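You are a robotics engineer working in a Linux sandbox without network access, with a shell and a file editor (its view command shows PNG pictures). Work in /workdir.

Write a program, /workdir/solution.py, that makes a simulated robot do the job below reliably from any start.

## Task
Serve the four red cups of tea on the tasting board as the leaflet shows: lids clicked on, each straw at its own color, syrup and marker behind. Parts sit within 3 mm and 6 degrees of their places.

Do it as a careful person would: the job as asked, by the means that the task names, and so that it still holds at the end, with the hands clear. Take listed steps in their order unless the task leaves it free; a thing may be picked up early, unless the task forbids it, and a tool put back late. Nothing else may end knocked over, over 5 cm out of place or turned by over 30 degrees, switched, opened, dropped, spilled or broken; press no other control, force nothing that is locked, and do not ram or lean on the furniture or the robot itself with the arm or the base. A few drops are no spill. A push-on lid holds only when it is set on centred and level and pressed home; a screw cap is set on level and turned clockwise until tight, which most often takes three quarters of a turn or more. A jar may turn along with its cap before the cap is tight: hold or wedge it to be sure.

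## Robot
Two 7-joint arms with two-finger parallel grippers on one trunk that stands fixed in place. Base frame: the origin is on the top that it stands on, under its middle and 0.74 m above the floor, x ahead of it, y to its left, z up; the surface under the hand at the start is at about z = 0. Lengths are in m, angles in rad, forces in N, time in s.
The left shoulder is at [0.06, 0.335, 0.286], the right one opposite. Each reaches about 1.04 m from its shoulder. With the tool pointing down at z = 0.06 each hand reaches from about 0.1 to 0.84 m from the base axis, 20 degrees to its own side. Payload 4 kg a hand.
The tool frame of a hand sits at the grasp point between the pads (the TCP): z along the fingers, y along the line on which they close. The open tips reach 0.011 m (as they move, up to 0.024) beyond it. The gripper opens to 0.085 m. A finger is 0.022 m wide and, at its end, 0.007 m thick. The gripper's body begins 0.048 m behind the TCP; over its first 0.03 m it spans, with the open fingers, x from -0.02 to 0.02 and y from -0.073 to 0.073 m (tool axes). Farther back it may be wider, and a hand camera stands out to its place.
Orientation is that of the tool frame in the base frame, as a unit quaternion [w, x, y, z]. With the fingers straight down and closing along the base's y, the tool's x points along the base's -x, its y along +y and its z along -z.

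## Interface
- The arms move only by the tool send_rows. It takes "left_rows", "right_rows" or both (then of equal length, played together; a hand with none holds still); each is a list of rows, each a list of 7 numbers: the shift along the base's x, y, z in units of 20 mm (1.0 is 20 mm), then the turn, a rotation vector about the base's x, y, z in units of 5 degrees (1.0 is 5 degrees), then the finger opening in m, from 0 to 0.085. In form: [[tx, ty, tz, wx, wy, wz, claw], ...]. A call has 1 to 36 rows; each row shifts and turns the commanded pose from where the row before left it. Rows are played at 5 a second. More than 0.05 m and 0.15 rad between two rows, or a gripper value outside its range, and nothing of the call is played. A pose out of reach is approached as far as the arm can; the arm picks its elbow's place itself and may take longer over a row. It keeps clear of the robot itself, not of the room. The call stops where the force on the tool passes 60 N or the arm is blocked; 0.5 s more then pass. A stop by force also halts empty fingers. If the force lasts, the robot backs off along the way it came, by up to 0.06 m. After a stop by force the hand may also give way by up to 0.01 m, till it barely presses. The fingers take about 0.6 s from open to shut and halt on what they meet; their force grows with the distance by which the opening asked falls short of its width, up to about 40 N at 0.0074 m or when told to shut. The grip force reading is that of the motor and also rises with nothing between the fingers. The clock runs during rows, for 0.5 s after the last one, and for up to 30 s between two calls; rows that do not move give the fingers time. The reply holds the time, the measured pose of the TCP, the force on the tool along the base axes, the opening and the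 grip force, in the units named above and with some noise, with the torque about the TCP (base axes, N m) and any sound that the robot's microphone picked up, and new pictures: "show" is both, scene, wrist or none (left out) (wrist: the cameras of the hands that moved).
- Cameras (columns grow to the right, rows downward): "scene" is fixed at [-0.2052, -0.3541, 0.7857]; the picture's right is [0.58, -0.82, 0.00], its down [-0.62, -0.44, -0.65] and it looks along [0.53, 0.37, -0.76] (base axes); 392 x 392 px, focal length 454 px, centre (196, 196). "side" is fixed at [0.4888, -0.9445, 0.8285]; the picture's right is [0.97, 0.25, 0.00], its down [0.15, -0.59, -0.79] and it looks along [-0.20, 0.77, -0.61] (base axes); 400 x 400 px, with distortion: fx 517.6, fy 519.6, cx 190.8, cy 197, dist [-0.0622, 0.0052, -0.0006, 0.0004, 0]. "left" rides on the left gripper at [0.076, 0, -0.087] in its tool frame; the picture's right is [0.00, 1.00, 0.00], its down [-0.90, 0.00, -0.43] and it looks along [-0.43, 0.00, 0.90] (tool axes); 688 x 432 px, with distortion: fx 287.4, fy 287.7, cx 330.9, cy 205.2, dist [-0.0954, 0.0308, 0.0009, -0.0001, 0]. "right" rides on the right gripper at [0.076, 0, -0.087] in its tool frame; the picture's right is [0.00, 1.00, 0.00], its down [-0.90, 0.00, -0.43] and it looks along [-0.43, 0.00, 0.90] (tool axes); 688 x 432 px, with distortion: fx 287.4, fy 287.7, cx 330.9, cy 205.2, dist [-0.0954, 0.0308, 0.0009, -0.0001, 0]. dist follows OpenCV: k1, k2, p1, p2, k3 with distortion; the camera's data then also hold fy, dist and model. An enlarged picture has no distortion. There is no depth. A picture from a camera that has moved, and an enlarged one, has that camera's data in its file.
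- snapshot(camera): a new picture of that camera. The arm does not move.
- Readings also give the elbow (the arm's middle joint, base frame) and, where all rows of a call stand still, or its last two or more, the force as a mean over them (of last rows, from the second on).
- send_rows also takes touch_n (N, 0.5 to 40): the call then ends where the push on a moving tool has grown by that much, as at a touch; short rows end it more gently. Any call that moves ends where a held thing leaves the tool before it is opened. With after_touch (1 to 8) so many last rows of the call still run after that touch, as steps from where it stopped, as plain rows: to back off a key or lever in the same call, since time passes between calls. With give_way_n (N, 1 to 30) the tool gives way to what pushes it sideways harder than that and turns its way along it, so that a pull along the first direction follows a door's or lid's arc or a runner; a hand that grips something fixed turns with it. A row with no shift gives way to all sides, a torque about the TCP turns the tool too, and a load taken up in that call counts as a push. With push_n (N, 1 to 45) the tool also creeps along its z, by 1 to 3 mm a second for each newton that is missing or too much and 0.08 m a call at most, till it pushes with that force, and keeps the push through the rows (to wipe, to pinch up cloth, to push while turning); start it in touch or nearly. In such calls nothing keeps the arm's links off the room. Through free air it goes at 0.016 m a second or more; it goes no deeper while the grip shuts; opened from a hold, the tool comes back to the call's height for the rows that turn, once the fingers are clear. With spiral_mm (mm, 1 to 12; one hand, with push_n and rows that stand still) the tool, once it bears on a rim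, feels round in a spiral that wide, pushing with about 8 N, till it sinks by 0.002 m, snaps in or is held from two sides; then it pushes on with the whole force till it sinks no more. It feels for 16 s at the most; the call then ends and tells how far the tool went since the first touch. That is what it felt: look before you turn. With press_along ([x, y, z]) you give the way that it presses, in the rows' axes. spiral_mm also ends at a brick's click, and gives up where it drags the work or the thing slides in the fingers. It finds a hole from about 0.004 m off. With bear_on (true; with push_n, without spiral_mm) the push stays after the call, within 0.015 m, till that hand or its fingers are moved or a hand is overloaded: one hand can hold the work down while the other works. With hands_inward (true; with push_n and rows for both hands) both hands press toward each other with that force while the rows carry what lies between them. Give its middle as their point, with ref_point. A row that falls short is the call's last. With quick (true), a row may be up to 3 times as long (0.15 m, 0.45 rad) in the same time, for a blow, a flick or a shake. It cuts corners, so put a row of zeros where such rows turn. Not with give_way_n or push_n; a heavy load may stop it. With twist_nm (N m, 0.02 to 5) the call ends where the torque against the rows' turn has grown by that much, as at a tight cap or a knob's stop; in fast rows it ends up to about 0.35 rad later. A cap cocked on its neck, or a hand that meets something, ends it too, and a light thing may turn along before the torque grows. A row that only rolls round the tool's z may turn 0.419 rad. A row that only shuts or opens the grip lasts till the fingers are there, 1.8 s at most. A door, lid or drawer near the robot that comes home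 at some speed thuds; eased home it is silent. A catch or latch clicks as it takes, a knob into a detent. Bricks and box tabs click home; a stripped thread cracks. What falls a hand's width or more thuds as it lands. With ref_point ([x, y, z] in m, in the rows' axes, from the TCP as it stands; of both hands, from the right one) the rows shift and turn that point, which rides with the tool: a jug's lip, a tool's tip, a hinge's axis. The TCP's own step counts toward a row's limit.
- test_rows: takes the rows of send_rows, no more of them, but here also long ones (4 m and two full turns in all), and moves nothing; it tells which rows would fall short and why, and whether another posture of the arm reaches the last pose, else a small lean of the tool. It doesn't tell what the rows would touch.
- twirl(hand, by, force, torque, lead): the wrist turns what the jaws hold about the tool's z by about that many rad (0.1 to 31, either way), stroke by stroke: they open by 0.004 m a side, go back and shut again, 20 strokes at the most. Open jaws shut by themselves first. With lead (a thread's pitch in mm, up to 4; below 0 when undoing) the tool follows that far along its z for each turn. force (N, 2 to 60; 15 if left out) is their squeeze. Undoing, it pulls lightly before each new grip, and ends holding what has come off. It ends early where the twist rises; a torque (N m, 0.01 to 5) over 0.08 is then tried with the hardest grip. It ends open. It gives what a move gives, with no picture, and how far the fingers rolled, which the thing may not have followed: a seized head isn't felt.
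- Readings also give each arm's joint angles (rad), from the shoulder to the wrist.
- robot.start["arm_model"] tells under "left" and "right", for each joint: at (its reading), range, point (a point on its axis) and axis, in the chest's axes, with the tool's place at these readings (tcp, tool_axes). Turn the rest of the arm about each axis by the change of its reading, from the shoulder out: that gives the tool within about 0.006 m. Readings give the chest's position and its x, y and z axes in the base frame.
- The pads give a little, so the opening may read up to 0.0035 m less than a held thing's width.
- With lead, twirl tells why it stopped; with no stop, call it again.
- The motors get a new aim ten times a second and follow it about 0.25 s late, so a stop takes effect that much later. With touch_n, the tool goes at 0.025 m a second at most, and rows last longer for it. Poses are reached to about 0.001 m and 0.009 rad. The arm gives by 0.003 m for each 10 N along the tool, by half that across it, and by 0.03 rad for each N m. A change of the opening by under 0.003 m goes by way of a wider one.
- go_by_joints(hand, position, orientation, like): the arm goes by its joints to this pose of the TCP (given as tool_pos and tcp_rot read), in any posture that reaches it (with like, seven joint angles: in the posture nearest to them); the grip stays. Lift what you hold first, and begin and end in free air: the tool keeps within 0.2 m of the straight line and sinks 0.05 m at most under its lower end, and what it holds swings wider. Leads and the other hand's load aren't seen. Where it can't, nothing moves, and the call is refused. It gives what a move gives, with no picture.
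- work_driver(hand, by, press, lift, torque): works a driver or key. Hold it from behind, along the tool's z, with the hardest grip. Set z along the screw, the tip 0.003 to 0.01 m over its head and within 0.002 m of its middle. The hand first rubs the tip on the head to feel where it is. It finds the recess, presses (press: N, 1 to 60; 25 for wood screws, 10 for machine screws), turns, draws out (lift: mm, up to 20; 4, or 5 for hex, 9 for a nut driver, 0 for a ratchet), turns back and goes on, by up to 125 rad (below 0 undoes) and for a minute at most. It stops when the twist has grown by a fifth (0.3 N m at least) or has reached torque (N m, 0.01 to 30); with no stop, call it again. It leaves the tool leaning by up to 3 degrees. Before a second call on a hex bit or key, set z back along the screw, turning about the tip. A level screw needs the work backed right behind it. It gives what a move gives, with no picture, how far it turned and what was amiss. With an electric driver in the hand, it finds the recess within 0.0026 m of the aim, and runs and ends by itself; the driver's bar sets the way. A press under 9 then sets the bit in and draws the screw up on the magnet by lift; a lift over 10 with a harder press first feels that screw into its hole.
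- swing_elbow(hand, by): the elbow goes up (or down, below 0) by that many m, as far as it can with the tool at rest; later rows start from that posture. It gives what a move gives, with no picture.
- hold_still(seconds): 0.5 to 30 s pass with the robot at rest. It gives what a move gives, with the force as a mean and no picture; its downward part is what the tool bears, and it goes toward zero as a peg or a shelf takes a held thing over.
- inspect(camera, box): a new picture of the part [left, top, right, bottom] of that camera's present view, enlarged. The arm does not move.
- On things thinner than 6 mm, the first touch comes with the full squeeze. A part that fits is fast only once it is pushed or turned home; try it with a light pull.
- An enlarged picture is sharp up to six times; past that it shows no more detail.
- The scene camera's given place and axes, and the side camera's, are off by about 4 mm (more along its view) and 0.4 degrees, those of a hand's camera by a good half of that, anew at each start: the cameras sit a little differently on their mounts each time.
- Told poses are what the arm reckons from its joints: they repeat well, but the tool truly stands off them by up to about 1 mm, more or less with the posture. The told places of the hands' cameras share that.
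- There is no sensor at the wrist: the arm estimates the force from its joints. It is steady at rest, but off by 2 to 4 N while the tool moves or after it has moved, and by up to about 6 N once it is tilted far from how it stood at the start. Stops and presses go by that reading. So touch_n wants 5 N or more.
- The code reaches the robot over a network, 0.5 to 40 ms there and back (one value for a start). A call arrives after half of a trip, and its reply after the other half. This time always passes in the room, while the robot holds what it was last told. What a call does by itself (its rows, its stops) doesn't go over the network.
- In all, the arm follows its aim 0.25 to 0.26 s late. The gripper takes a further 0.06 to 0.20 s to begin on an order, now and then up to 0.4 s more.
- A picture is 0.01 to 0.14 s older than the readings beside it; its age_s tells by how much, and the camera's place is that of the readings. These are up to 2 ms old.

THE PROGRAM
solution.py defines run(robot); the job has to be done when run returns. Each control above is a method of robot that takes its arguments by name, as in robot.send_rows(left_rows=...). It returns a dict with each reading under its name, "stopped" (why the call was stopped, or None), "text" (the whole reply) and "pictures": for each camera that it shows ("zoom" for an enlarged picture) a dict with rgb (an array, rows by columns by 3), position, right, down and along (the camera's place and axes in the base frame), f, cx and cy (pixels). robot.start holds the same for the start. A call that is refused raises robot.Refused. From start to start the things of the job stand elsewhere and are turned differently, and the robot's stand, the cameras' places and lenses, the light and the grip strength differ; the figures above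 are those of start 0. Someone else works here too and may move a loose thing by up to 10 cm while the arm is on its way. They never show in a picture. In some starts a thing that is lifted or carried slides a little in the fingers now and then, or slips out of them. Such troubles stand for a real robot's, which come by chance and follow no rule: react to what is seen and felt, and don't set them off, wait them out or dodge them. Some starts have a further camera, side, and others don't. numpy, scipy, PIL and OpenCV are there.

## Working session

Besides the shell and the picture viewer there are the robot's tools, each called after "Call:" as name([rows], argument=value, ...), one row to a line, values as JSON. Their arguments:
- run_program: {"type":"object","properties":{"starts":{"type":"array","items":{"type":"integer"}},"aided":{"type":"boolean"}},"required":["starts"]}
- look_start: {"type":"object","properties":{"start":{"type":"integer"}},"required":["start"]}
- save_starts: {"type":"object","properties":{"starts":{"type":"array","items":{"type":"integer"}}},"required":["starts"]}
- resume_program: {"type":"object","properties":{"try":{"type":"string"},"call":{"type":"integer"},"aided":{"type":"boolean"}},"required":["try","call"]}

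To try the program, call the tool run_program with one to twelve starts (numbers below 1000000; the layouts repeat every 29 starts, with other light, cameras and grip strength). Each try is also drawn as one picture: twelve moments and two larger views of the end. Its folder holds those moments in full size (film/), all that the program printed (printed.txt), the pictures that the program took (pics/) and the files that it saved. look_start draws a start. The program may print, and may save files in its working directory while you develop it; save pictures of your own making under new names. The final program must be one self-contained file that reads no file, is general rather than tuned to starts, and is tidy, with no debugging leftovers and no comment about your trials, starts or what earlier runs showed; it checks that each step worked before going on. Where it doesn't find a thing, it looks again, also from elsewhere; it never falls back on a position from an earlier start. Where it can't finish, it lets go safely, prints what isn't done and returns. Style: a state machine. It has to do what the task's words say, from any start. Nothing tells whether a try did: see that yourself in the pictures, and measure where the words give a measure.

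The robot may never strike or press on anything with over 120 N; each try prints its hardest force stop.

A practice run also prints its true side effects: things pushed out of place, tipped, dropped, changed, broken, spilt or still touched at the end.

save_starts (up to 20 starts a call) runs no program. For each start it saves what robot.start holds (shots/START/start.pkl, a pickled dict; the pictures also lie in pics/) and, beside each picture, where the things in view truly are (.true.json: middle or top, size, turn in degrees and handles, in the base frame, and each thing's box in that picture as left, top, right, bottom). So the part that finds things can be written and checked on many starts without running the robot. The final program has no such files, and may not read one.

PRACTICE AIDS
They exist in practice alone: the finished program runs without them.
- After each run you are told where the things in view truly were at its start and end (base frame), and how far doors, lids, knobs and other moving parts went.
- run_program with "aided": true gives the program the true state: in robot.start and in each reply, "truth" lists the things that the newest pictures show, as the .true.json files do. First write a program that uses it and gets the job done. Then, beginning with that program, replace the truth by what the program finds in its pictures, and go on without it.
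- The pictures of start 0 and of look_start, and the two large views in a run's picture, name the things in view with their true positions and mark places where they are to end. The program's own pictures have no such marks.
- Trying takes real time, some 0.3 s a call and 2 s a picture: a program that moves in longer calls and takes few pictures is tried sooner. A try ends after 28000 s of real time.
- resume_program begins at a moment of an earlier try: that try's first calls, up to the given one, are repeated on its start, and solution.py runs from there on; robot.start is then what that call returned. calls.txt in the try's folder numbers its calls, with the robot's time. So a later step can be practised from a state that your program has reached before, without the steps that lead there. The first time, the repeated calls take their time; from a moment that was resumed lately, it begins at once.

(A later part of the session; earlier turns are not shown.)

View /workdir/a.png

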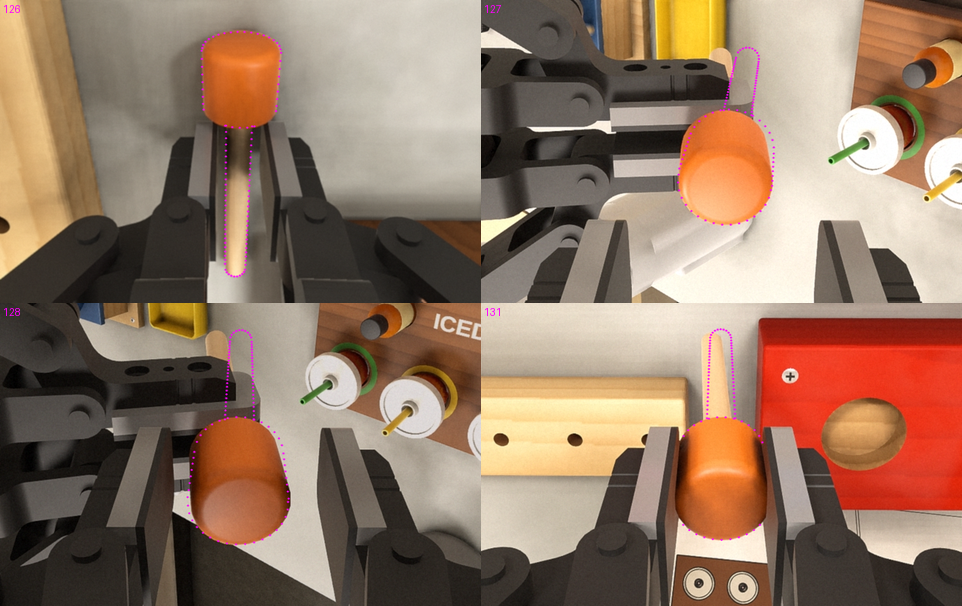

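```bash
cd /workdir && ls src && wc -l src/*.py && grep -n "SEATING_PITCHES" -r src/ && cat ed.py build.sh
```

```text
a_geometry.py
b_pictures.py
c_outlines.py
d_kinds.py
e_search.py
f_arm.py
g_scene.py
h_planner.py
k_job.py
v_offer.py
w_boss.py
w_lids.py
w_look.py
w_off.py
w_press.py
w_slot.py
w_sticks.py
w_straws.py
x_gather.py
y_drop.py
y_stat.py
z_debug.py
   203 src/a_geometry.py
   155 src/b_pictures.py
   259 src/c_outlines.py
    36 src/d_kinds.py
   248 src/e_search.py
   242 src/f_arm.py
   410 src/g_scene.py
   333 src/h_planner.py
   522 src/k_job.py
    24 src/v_offer.py
     7 src/w_boss.py
     8 src/w_lids.py
    10 src/w_look.py
     7 src/w_off.py
     7 src/w_press.py
    21 src/w_slot.py
     2 src/w_sticks.py
     7 src/w_straws.py
    33 src/x_gather.py
    24 src/y_drop.py
    26 src/y_stat.py
   104 src/z_debug.py
  2688 total
src/g_scene.py:36:SEATING_PITCHES = (0.0, 0.15, 0.3, 0.42, 0.52)
src/g_scene.py:37:ALL_PITCHES = (*SEATING_PITCHES, -0.42, -0.55)      # leaning back, a hand reaches close to its stand
src/g_scene.py:50:    grips=(Grip(0.018, 0.006, 0.001, SEATING_PITCHES, (0.0705,)),),
src/g_scene.py:59:    grips=(Grip(0.035, 0.0216, 0.015, SEATING_PITCHES, (0.08,)),),
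src/h_planner.py:262:        for pitch in SEATING_PITCHES:
def sub(path, old, new):
    path='/workdir/src/'+path
    s=open(path).read(); assert s.count(old)==1, (path, old[:70], s.count(old)); open(path,'w').write(s.replace(old,new))
def between(path, a, b, new):
    path='/workdir/src/'+path
    s=open(path).read(); assert s.count(a)==1, (path,a,s.count(a)); i=s.index(a); j=s.index(b,i+len(a)) if b else len(s)
    open(path,'w').write(s[:i]+new+s[j:])
#!/bin/bash
# build.sh [extra pieces...] : joins the source pieces into solution.py
cd /workdir; cat src/[a-k]_*.py "$@" > solution.py; cat src/[a-k]_*.py > sol.py
```

```bash
cd /workdir && cat src/a_geometry.py src/b_pictures.py
```

```text
"""Serve a round of tea: cups, lids, straws, syrup and marker go onto the tasting board.

The hand cameras survey the table and are calibrated on the board's rings.  Each part is then
fetched and fitted by the state machine at the end of this file, which looks before every
grasp and insertion and checks the result afterwards.  Lengths are in m, angles in rad.
"""
import collections
import enum
import functools
import itertools
import math
from dataclasses import dataclass, field, replace
from typing import Callable, NamedTuple

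import cv2
import numpy as np
from scipy import ndimage, spatial
from scipy.spatial.transform import Rotation

# ---------------------------------------------------------------------------------------------
# Poses and the shape of the robot
# ---------------------------------------------------------------------------------------------

UP = np.array([0.0, 0.0, 1.0])
FINGERS_DOWN = np.diag([-1.0, 1.0, -1.0])
UPPER_ARM, FOREARM, WRIST_TO_TCP = 0.4208, 0.3143, 0.3095
LINK_RADIUS = 0.05
ARM_STIFFNESS = 3300
FULLY_OPEN = 0.085
PAD_HALF_WIDTH = 0.011
CAMERA_AT = np.array([0.076, 0.0, -0.087])
MAST = (np.array([-0.01, 0.0, 0.12]), np.array([-0.18, 0.0, 0.85]), 0.025)
POST = ((np.zeros(3), np.array([0.0, 0.0, 0.07]), 0.053),
        (np.array([-0.08, 0.0, 0.11]), np.array([0.062, 0.0, 0.11]), 0.033))


def unit(vector):
    return vector / np.linalg.norm(vector, axis=-1, keepdims=True)


def level(angle):
    """The horizontal unit vector at this bearing."""
    return np.array([math.cos(angle), math.sin(angle), 0.0])


def bearing(vector):
    return math.atan2(vector[1], vector[0])


def apart(a, b):
    """Horizontal distance of two points."""
    return math.hypot(a[0] - b[0], a[1] - b[1])


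def at_height(point, z):
    return np.array([point[0], point[1], z])


def turned(rotation_vector):
    return Rotation.from_rotvec(rotation_vector).as_matrix()


def turn_between(axes_from, axes_to):
    return Rotation.from_matrix(axes_to @ axes_from.T).as_rotvec()


class Frame(NamedTuple):
    """Any pose of the TCP."""
    pos: np.ndarray
    axes: np.ndarray


@dataclass(frozen=True, eq=False)
class Pose:
    """A pose of the TCP that closes level.  The camera looks toward yaw; pitch leans the wrist there."""
    pos: np.ndarray
    yaw: float
    pitch: float

    def axes(self):
        cy, sy = math.cos(self.yaw), math.sin(self.yaw)
        cp, sp = math.cos(self.pitch), math.sin(self.pitch)
        return np.array([[cy * cp, -sy, cy * sp],
                         [sy * cp, cy, sy * sp],
                         [-sp, 0.0, cp]]) @ FINGERS_DOWN

    @classmethod
    def nearest(cls, pos, axes):
        yaw = bearing(axes[:, 1]) - math.pi / 2
        return cls(pos, yaw, math.atan2(-axes[:, 2] @ level(yaw), -axes[2, 2]))

    def moved(self, shift):
        return replace(self, pos=self.pos + shift)

    def lifted_to(self, z):
        return replace(self, pos=at_height(self.pos, max(z, self.pos[2])))

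    def carry(self, points):
        """Tool coordinates to base coordinates."""
        return self.pos + points @ self.axes.T


def tip_reach(opening):
    """How far the fingertips stand beyond the TCP; they swing on a 57 mm link."""
    return 0.05715 * math.sqrt(1 - (opening / 0.1143 - 0.0924) ** 2) - 0.0326


def fingertips(opening):
    """The front corners of the pads, in tool coordinates."""
    return np.array([(x, y, tip_reach(opening)) for x in (-PAD_HALF_WIDTH, PAD_HALF_WIDTH)
                     for y in (-opening / 2, opening / 2)])


def finger_boxes(opening):
    """Corner pairs, in tool coordinates, of boxes round the fingers and their links."""
    tip, half = tip_reach(opening), opening / 2
    boxes = []
    for width, thickness, back, front in ((PAD_HALF_WIDTH, 0.0075, 0.007, 0.0),
                                          (PAD_HALF_WIDTH, 0.014, 0.040, 0.007),
                                          (0.019, 0.014, 0.062, 0.039),
                                          (0.017, 0.034, 0.062, 0.043)):
        boxes.append(((-width, half, tip - back), (width, half + thickness, tip - front)))
        boxes.append(((-width, -half - thickness, tip - back), (width, -half, tip - front)))
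    knuckle = 0.066 + 0.1 * opening
    boxes.append(((-0.02, -knuckle, -0.1), (0.02, knuckle, min(tip - 0.062, -0.046))))
    return np.array(boxes)


@functools.lru_cache(maxsize=None)
def hand_points(opening):
    """Points on the outside of the whole hand, with its cameras, in tool coordinates."""
    body = np.array([((-0.034, -0.034, -0.26), (0.034, 0.034, -0.1)),
                     ((-0.058, -0.018, -0.124), (-0.03, 0.018, -0.084)),
                     ((0.06, -0.018, -0.118), (0.1, 0.018, -0.084)),
                     ((0.034, -0.046, -0.176), (0.082, 0.046, -0.135))])
    points = []
    for low, high in np.concatenate([finger_boxes(opening), body]):
        spacing = 0.007 if high[2] > -0.09 else 0.014
        ticks = [np.linspace(a, b, math.ceil((b - a) / spacing) + 1) for a, b in zip(low, high)]
        grid = np.stack(np.meshgrid(*ticks), -1).reshape(-1, 3)
        points.append(grid[(np.isclose(grid, low) | np.isclose(grid, high)).any(1)])
    return np.concatenate(points)


@dataclass(frozen=True)
class Grip:
    """A way to pinch a part."""
    opening: float          # to go round it
    width: float            # as read when it is held
    squeeze: float          # as asked for to hold it
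    pitches: tuple          # of the hand
    heights: tuple          # where along its axis the fingertips may go
    depths: tuple = (0.0,)  # and how far beyond that point

    @property
    def tight(self):
        return replace(self, opening=(self.opening + self.width) / 2)

    def points(self):
        """The open hand, and where its fingertips will be when they have closed."""
        return np.concatenate([hand_points(self.opening), fingertips(self.width)])


def distance_to_rod(points, start, end, radius):
    along = np.clip((points - start) @ (end - start) / np.sum((end - start) ** 2), 0, 1)
    return np.linalg.norm(points - start - along[:, None] * (end - start), axis=1) - radius


@dataclass
class Block:
    """An obstacle that stands on the table: a rectangle in plan, grown by a radius."""
    centre: np.ndarray
    top: float
    radius: float = 0.0
    half_size: tuple = (0.0, 0.0)
    yaw: float = 0.0

    def distance(self, points):
        c, s = math.cos(self.yaw), math.sin(self.yaw)
        dx, dy = points[:, 0] - self.centre[0], points[:, 1] - self.centre[1]
        beside = np.hypot(np.maximum(np.abs(c * dx + s * dy) - self.half_size[0], 0),
                          np.maximum(np.abs(c * dy - s * dx) - self.half_size[1], 0))
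        return np.hypot(np.maximum(beside - self.radius, 0),
                        np.maximum(points[:, 2] - self.top, 0))

    def contains(self, point):
        return self.distance(point[None])[0] == 0

    def hides(self, points, eye):
        """Which of the points lie behind the block or down in one of its holes."""
        share = (self.top - 0.002 - points[:, 2:]) / (eye[2] - points[:, 2:])
        return (share[:, 0] > 0) & np.any([self.distance(points + part * share * (eye - points)) == 0
                                           for part in (0.0, 0.5, 1.0)], axis=0)

    def could_touch(self, point, reach):
        return apart(point, self.centre) < reach + self.radius + math.hypot(*self.half_size)


TABLE = Block(np.zeros(3), 0.0, 2.0)


# ---------------------------------------------------------------------------------------------
# Pictures
# ---------------------------------------------------------------------------------------------

PICTURE_SIZE = np.array([688, 432])
HUES = {"blue": (200, 268), "pink": (290, 362), "green": (75, 135), "yellow": (42, 66)}


@dataclass(frozen=True, eq=False)
class Lens:
    """A camera in the base frame; the columns of axes are its right, down and along."""
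    origin: np.ndarray
    axes: np.ndarray
    focal: np.ndarray
    centre: np.ndarray
    distortion: np.ndarray

    @classmethod
    def of(cls, picture):
        axes = np.transpose([picture["right"], picture["down"], picture["along"]])
        return cls(np.array(picture["position"]), Rotation.from_matrix(axes).as_matrix(),
                   np.array([picture["f"], picture.get("fy", picture["f"])]),
                   np.array([picture["cx"], picture["cy"]]) - 0.5,
                   np.array(picture.get("dist", np.zeros(5)), float))

    def corrected(self, fix):
        """Shifted by fix[:3] and turned by fix[3:], both in its own axes."""
        return replace(self, origin=self.origin + self.axes @ fix[:3],
                       axes=self.axes @ turned(fix[3:]))

    def carried(self, pos, axes):
        """A lens given in tool coordinates, for the tool at this pose."""
        return replace(self, origin=pos + axes @ self.origin, axes=axes @ self.axes)

    def project(self, points):
        seen = (points - self.origin) @ self.axes
        depth = np.maximum(seen[..., 2], 0.001)
        x, y = seen[..., 0] / depth, seen[..., 1] / depth
        k1, k2, p1, p2, k3 = self.distortion
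        r2 = np.minimum(x * x + y * y, 2.6)
        gain = 1 + r2 * (k1 + r2 * (k2 + r2 * k3)) + 2 * (p1 * y + p2 * x).clip(-0.01, 0.01)
        return np.stack([x * gain + p2 * r2, y * gain + p1 * r2], -1) * self.focal + self.centre

    def rays(self, pixels):
        flat = cv2.undistortPoints((pixels - self.centre).reshape(-1, 1, 2) / self.focal,
                                   np.eye(3), self.distortion)[:, 0]
        return np.c_[flat, np.ones(len(flat))] @ self.axes.T

    def box_round(self, points):
        """The part of the picture, in its proportions, that shows these points."""
        pixels = self.project(points)
        low, high = pixels.min(0), pixels.max(0)
        half = PICTURE_SIZE / 2 * np.clip(((high - low) / PICTURE_SIZE).max(), 1 / 6, 1)
        middle = np.clip((low + high) / 2, half, PICTURE_SIZE - half)
        return [round(value) for value in (*(middle - half), *(middle + half))]


def sample(image, pixels):
    """Bilinear samples at an array of pixels with two leading axes; zero off the picture."""
    return cv2.remap(image, pixels.astype(np.float32), None, cv2.INTER_LINEAR)


def ramp(value, low, high):
    return np.clip((value - low) / (high - low), 0, 1)


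class View:
    """A picture from a hand camera, with the state of the hand that took it."""

    def __init__(self, picture, arm):
        self.arm, self.told_lens = arm, Lens.of(picture)
        self.tool_pos, self.tool_axes, self.opening = arm.pos, arm.axes, arm.width
        self.rgb = picture["rgb"].astype(np.float32)

    @property
    def lens(self):
        return self.told_lens.corrected(self.arm.camera_fix)

    def clear(self):
        """1 where the picture shows the room, 0 on the fingers and along its border."""
        rows, columns = self.rgb.shape[:2]
        grid = np.stack(np.meshgrid(np.arange(1.5, columns, 4), np.arange(1.5, rows, 4)), -1)
        rays = self.lens.rays(grid) @ self.tool_axes
        eye = (self.lens.origin - self.tool_pos) @ self.tool_axes
        crossings = (finger_boxes(self.opening) - eye) / rays[:, None, None, :]
        hit = (crossings.min(2).max(-1) < crossings.max(2).min(-1)).any(1)
        mask = cv2.resize((~hit).reshape(grid.shape[:2]).astype(np.uint8), (columns, rows))
        return cv2.erode(mask, np.ones((7, 7)), borderValue=0).astype(np.float32)

    def washed_out(self):
        """1 where the picture is so bright all round that no edge could show."""
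        return cv2.erode(ramp(self.smoothed(1.0).min(2), 244, 251), np.ones((3, 3)))

    def clipped(self):
        """1 where a channel is at its limit, so that colours look paler than they are."""
        return ramp(self.rgb.max(2), 240, 252)

    def hsv(self):
        """Hue in degrees, saturation and value, with the camera's colour cast taken out."""
        gains = self.arm.colour_gains
        balanced = np.minimum(self.smoothed(0.6) * gains / 255, gains.min())
        return cv2.cvtColor(balanced.astype(np.float32), cv2.COLOR_RGB2HSV)

    def grey_gains(self):
        """Channel gains that make the table and the paper in this picture neutral."""
        bright, dim = self.rgb.max(2), self.rgb.min(2)
        grey = np.median(self.rgb[(dim > 0.72 * bright) & (dim > 80) & (bright < 245)], axis=0)
        return grey.mean() / grey

    def tint(self, low, high, saturation):
        """How well each pixel has a hue in this range and this saturation or more; 0 to 1."""
        off = np.abs((self.hsv[..., 0] - (low + high) / 2 + 180) % 360 - 180) - (high - low) / 2
        return (ramp(off, 6, 0) * ramp(self.hsv[..., 1], saturation / 2, saturation)
                * ramp(self.hsv[..., 2], 0.06, 0.12))

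    def colours(self):
        """The tints of the four colours that rings and straws come in, as four channels."""
        tints = {name: self.tint(low, high, 0.26) for name, (low, high) in HUES.items()}
        tints["pink"] *= ramp(self.hsv[..., 1], 0.72, 0.58)
        return np.dstack(list(tints.values()))

    def mean_at(self, image, points, blockers=()):
        """The mean of a map of the picture at those of the points that show."""
        shown = self.shows(points, blockers)
        return shown @ sample(image, self.lens.project(points)[None])[0] / max(shown.sum(), 1)

    def smoothed(self, sigma):
        return cv2.GaussianBlur(self.rgb, (0, 0), sigma)

    def edges_at(self, pixels, normals, inside, blur):
        """How well edges cross the normals at the pixels, with the right side inside; -1 to 1."""
        sigma = max(blur, 0.8)
        image = self.smoothed(sigma)
        across, along = (sample(image, pixels - sigma * step) - sample(image, pixels + sigma * step)
                         for step in (normals, normals[..., ::-1] * (1, -1)))
        across2, along2 = np.sum(across ** 2, -1), np.sum(along ** 2, -1)
        score = (across2 - along2) / (across2 + along2 + 14 ** 2)
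        return np.where(np.sum(across * inside, -1) < 0, 0, score) * sample(self.clear, pixels)

    def pixels_per_metre(self, point):
        return self.lens.focal[0] / max((point - self.lens.origin) @ self.lens.axes[:, 2], 0.03)

    def shows(self, points, blockers=()):
        """Which of the points are in the picture, behind no finger and none of the blockers."""
        lens = self.lens
        shown = sample(self.clear, lens.project(points)[None])[0] > 0.99
        for body in blockers:
            shown &= ~body.hides(points, lens.origin)
        return shown
```

```bash
cd /workdir && cat src/c_outlines.py src/d_kinds.py
```

```text
# ---------------------------------------------------------------------------------------------
# Shapes, and fitting their outlines to pictures
# ---------------------------------------------------------------------------------------------

ANY, BRIGHTER, DARKER, BLUER = (0, 0, 0), (1, 1, 1), (-1, -1, -1), (-1, 1, 1)

# The arc of a circle that counts for an eye above it, and for one below it.
ON_TOP, UNDERNEATH = ("all", "none"), ("none", "all")
TOP_RIM, BOTTOM_RIM = ("all", "near"), ("near", "all")
TOP_END, BOTTOM_END = ("far", "near"), ("near", "far")
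BAND = ("near", "near")


class Circle(NamedTuple):
    """An edge round a shape's axis; inside is how its inside differs from its outside."""
    radius: float
    height: float
    arcs: tuple = ON_TOP
    inside: tuple = ANY
    centre: tuple = (0.0, 0.0)
    oval: float = 0.0


class Wall(NamedTuple):
    """A stretch of an upright cylinder or cone, seen by its two sides."""
    radius: float
    bottom: float
    top: float
    flare: float = 0.0


@dataclass(frozen=True, eq=False)
class Shape:
    """Edges that show in pictures, and the solid as (height, radius) pairs from the foot up."""
    circles: tuple
    walls: tuple = ()
    solid: tuple = ((0.0, 0.0), (0.0001, 0.0))
    hollow_up_to: float = 0.0

    @property
    def height(self):
        return self.solid[-1][0]

    @property
    def radius(self):
        return max(radius for _, radius in self.solid)

    def radius_at(self, heights):
        return np.interp(heights, *zip(*self.solid), left=0, right=0)


@dataclass(frozen=True, eq=False)
class Body:
    """A shape in the base frame; it stands on its foot, along the last of its axes."""
    shape: Shape
    foot: np.ndarray
    axes: np.ndarray = field(default_factory=lambda: np.eye(3))

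    @property
    def lean(self):
        return math.acos(np.clip(self.axes[2, 2], -1, 1))

    @property
    def middle(self):
        return self.at(self.shape.height / 2)

    def at(self, height):
        return self.foot + height * self.axes[:, 2]

    def carry(self, points):
        return self.foot + points @ self.axes.T

    def moved(self, twist, pivot):
        """Turned about the pivot by twist[3:], then shifted by twist[:3]."""
        turn = turned(twist[3:])
        return Body(self.shape, pivot + turn @ (self.foot - pivot) + twist[:3], turn @ self.axes)

    def flipped(self):
        return Body(self.shape, self.at(self.shape.height), self.axes * (1, -1, -1))

    def carried(self, pos, axes):
        """A body given in tool coordinates, for the tool at this pose."""
        return Body(self.shape, pos + axes @ self.foot, axes @ self.axes)

    def relative_to(self, pos, axes):
        return self.carried(-pos @ axes, axes.T)

    def wall(self, heights, eye):
        """Points at these heights on the side that faces the eye."""
        facing = level(bearing((eye - self.foot) @ self.axes))
        radii = self.shape.radius_at(heights)
        return self.carry(np.outer(radii, facing) + np.outer(heights, UP))

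    def surface(self):
        """Points on the solid."""
        heights = np.linspace(0, self.shape.height, math.ceil(self.shape.height / 0.012) + 1)
        radii = self.shape.radius_at(heights)
        spokes = np.array([level(angle) for angle in np.arange(12) * math.tau / 12])
        return self.carry((radii[:, None, None] * spokes + heights[:, None, None] * UP)
                          .reshape(-1, 3))

    def contains(self, point):
        x, y, z = (point - self.foot) @ self.axes
        return math.hypot(x, y) < self.shape.radius_at(z)

    def hides(self, points, eye):
        """Which of the points the solid hides from the eye."""
        points, eye = (points - self.foot) @ self.axes, (eye - self.foot) @ self.axes
        heights = np.linspace(self.shape.hollow_up_to, self.shape.height, 32)
        radii = self.shape.radius_at(heights)
        share = (heights - points[:, 2:]) / (eye[2] - points[:, 2:])
        crossing = points[:, None, :2] + share[..., None] * (eye - points)[:, None, :2]
        return ((share > 0) & (np.abs(heights - points[:, 2:]) > 0.003)
                & (np.linalg.norm(crossing, axis=2) < radii)).any(1)

    def outline(self, eye):
        """Edge points facing the eye, in own axes: rows of point, tangent, outward, inside."""
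        eye = (eye - self.foot) @ self.axes
        rows = []
        for radius, height, arcs, inside, centre, oval in self.shape.circles:
            angles = np.linspace(0, math.tau, int(16 + 1600 * radius), endpoint=False)
            outward = np.stack([np.cos(angles), np.sin(angles), 0 * angles], 1)
            points = radius * outward * (1 + oval, 1 - oval, 1) + (*centre, height)
            facing = np.sum(outward * unit(eye - points), 1)
            edge = np.stack(np.broadcast_arrays(points, np.cross(UP, outward), outward, inside), 1)
            counts = {"all": facing < 2, "near": facing > 0.03, "far": facing < 0, "none": facing > 2}
            rows.append(edge[counts[arcs[int(eye[2] < height)]]])
        for radius, bottom, top, flare in self.shape.walls:
            grazing = (radius + flare * eye[2]) / math.hypot(*eye[:2])
            heights = np.arange(bottom + 0.001, top, 0.0025)[:, None]
            for side in (-1, 1) if grazing < 0.7 else ():
                outward = level(bearing(eye) + side * math.acos(grazing))
                slope = UP + flare * outward
                rows.append(np.stack(np.broadcast_arrays(radius * outward + heights * slope, slope,
                                                         outward, ANY), 1))
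        return np.concatenate(rows)


class Edges:
    """The points of a body's outline that one view shows, and how the picture meets them."""

    def __init__(self, body, view, blockers=()):
        self.view, self.lens = view, view.lens
        outline = body.outline(self.lens.origin)
        shown = view.shows(body.carry(outline[:, 0]), [*blockers, body])
        self.share_shown = shown.mean()
        self.local, tangents, outward, self.inside = outline[shown].transpose(1, 0, 2)
        self.points = body.carry(self.local)
        self.pixels = self.lens.project(self.points)
        along, across = (self.lens.project(body.carry(self.local + 1e-4 * step)) - self.pixels
                         for step in (tangents, outward))
        normals = unit(along[:, ::-1] * (1, -1))
        self.normals = normals * np.sign(np.sum(normals * across, 1))[:, None]
        self.scale = view.pixels_per_metre(body.middle)

    def agreement(self, points, blur):
        """For each copy of the points, the sum of how well a picture edge runs through them."""
        return self.view.edges_at(self.lens.project(points), self.normals, self.inside,
                                  blur * self.scale).sum(-1)

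    def evidence(self, body):
        """How many of the points lie on edges, and how many would if the body were there."""
        points = body.carry(self.local)[None]
        washed_out = sample(self.view.washed_out, self.lens.project(points))
        return self.agreement(points, 0.0002)[0], np.sum(1 - 0.75 * washed_out)

    def snap(self, reach):
        """Find the picture's edge within reach of each point: sets targets and weights."""
        offsets = np.linspace(-1, 1, 33) * max(reach * self.scale, 2.5)
        step = max(0.00012 * self.scale, 0.7)
        image = self.view.smoothed(step)
        pixels = self.pixels[:, None] + offsets[:, None] * self.normals[:, None]
        change = (sample(image, pixels - step * self.normals[:, None])
                  - sample(image, pixels + step * self.normals[:, None]))
        strength = np.linalg.norm(change, axis=2)
        strength[np.sum(change * self.inside[:, None], 2) < 0] = 0
        best = np.argmax(strength * np.exp(-np.linspace(-1, 1, 33) ** 2), 1).clip(1, 31)
        rows = np.arange(len(best))
        for _ in range(8):
            best = (best + np.sign(strength[rows, best + 1] - strength[rows, best - 1]).astype(int)
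                    * (np.maximum(strength[rows, best + 1], strength[rows, best - 1])
                       > strength[rows, best])).clip(1, 31)
        before, peak, after = (strength[rows, best + k] for k in (-1, 0, 1))
        fine = np.clip((after - before) / (2 * (2 * peak - before - after) + 1e-6), -1, 1)
        found = offsets[best] + fine * (offsets[1] - offsets[0])
        self.targets = self.pixels + found[:, None] * self.normals
        self.weights = ramp(peak, 5, 25) * (peak >= np.maximum(before, after))

    def misses(self, body, lens):
        """Distances of the outline from the snapped edges, in units of their uncertainty."""
        miss = np.sum((lens.project(body.carry(self.local)) - self.targets) * self.normals, 1)
        return self.weights * miss / (0.3 + 0.00008 * self.scale)


class Fit(NamedTuple):
    body: Body
    support: float


def solve(misses, parameters):
    """Robust Gauss-Newton steps for parameters that are scaled to a prior of one."""
    for _ in range(6):
        miss = misses(parameters)
        slopes = np.stack([(misses(parameters + step) - miss) / 0.001
                           for step in 0.001 * np.eye(len(parameters))], 1)
        weights = 0.25 / (1 + (miss / max(2 * np.median(np.abs(miss)), 0.8)) ** 2)
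        parameters = parameters - np.linalg.solve(
            slopes.T @ (weights[:, None] * slopes) + np.eye(len(parameters)),
            slopes.T @ (weights * miss) + parameters)
    return parameters


def fit(body, views, freedom, pivot=None, blockers=()):
    """Fit a body to the views.

    Each row of freedom is a twist by which the body may be off, as one standard deviation.
    The longer ones are searched on a grid first.  The support is the share of the shown outline
    that lies on edges of the pictures.
    """
    pivot = body.foot if pivot is None else pivot

    def edges_of(guess):
        edges = [Edges(guess, view, blockers) for view in views]
        return [e for e in edges if e.share_shown > 0.2]

    edges = edges_of(body)
    if not edges:
        return Fit(body, 0.0)
    lever = np.linalg.norm(edges[0].points - pivot, axis=1).mean()
    spans = 2.5 * np.linalg.norm(freedom * np.repeat([1, lever], 3), axis=1)
    spacing = max(0.001, (np.prod(2 * spans[spans > 0.003]) / 1500) ** (1 / max(sum(spans > 0.003), 1)))
    grid = np.array(list(itertools.product(*(
        np.linspace(-2.5, 2.5, 2 * round(span / spacing) + 1) if span > 0.003 else [0.0]
        for span in spans))))
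    twists = grid @ freedom
    turns = turned(twists[:, 3:])
    scores = sum(e.agreement(pivot + twists[:, None, :3]
                             + np.einsum("kij,nj->kni", turns, e.points - pivot), 0.5 * spacing)
                 for e in edges) / sum(len(e.points) for e in edges)
    parameters = grid[np.argmax(scores - 0.003 * np.sum(grid ** 2, 1))]

    for reach in (1.6 * spacing, 0.001, 0.0006):
        edges = edges_of(body.moved(parameters @ freedom, pivot))
        if not edges:
            return Fit(body, 0.0)
        for e in edges:
            e.snap(reach)
        parameters = solve(lambda p: np.concatenate(
            [e.misses(body.moved(p @ freedom, pivot), e.lens) for e in edges]), parameters)
    body = body.moved(parameters @ freedom, pivot)
    found, expected = np.sum([e.evidence(body) for e in edges], 0)
    return Fit(body, found / expected)


def freedoms(shift, turn=(0, 0, 0), axes=np.eye(3)):
    """Rows of twists for standard deviations along and about the given axes."""
    rows = np.diag([*shift, *turn]) @ np.kron(np.eye(2), axes.T)
    return rows[rows.any(1)]

# ---------------------------------------------------------------------------------------------
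# The things of the job
# ---------------------------------------------------------------------------------------------

BOARD_TOP = 0.032
RING_SPOTS = [(0.0, 0.075 * (1.5 - index)) for index in range(4)]
BIG_HOLE_SPOT, SMALL_HOLE_SPOT = (0.068, 0.075), (0.068, -0.075)

RING = Shape((Circle(0.027, 0.0, inside=BLUER), Circle(0.0212, 0.0, inside=(1, -1, -1))))
BIG_HOLE = Shape((Circle(0.015, 0.0, inside=DARKER),))
SMALL_HOLE = Shape((Circle(0.0045, 0.0, inside=DARKER),))
BOARD = Shape(tuple(shape.circles[0]._replace(centre=spot) for shape, spot in (
    *((RING, spot) for spot in RING_SPOTS), (BIG_HOLE, BIG_HOLE_SPOT), (SMALL_HOLE, SMALL_HOLE_SPOT))))

CUP = Shape((Circle(0.0245, 0.0455, ON_TOP, BRIGHTER), Circle(0.0215, 0.0462, ON_TOP, DARKER)),
            solid=((0.0, 0.015), (0.043, 0.0222), (0.044, 0.0245), (0.047, 0.0245)))
PINCHED_CUP = Shape((*(rim._replace(oval=0.02) for rim in CUP.circles),
                     Circle(0.0155, 0.0005, BOTTOM_END)),
                    (Wall(0.0155, 0.001, 0.025, flare=0.15),), CUP.solid)
LID = Shape((Circle(0.0266, 0.0, BOTTOM_RIM), Circle(0.0266, 0.009, TOP_RIM), Circle(0.023, 0.009),
             Circle(0.0053, 0.013, ON_TOP, DARKER), Circle(0.0255, 0.0075, ("none", "far")),
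             Circle(0.0033, 0.0075, UNDERNEATH, DARKER)),
            solid=((0.0, 0.0266), (0.008, 0.0266), (0.0085, 0.0067), (0.013, 0.0067)),
            hollow_up_to=0.006)
STRAW = Shape((Circle(0.00295, 0.0005, BOTTOM_END), Circle(0.003, 0.0948, TOP_END)),
              (Wall(0.00295, 0.001, 0.095),), ((0.0, 0.003), (0.095, 0.003)))
BOTTLE = Shape((Circle(0.014, 0.002, BOTTOM_END), Circle(0.014, 0.0224, BAND),
                Circle(0.014, 0.0463, BAND), Circle(0.009, 0.0611, BAND),
                Circle(0.0089, 0.0753, TOP_END, DARKER)),
               (Wall(0.014, 0.002, 0.053), Wall(0.0089, 0.063, 0.075)),
               ((0.0, 0.014), (0.053, 0.014), (0.0615, 0.009), (0.076, 0.009)))
MARKER = Shape((Circle(0.004, 0.002, BOTTOM_END), Circle(0.0109, 0.079, BOTTOM_END),
                Circle(0.0107, 0.0981, TOP_END)),
               (Wall(0.004, 0.003, 0.075), Wall(0.0109, 0.079, 0.098)),
               ((0.0, 0.004), (0.075, 0.004), (0.079, 0.011), (0.1, 0.011)))
```

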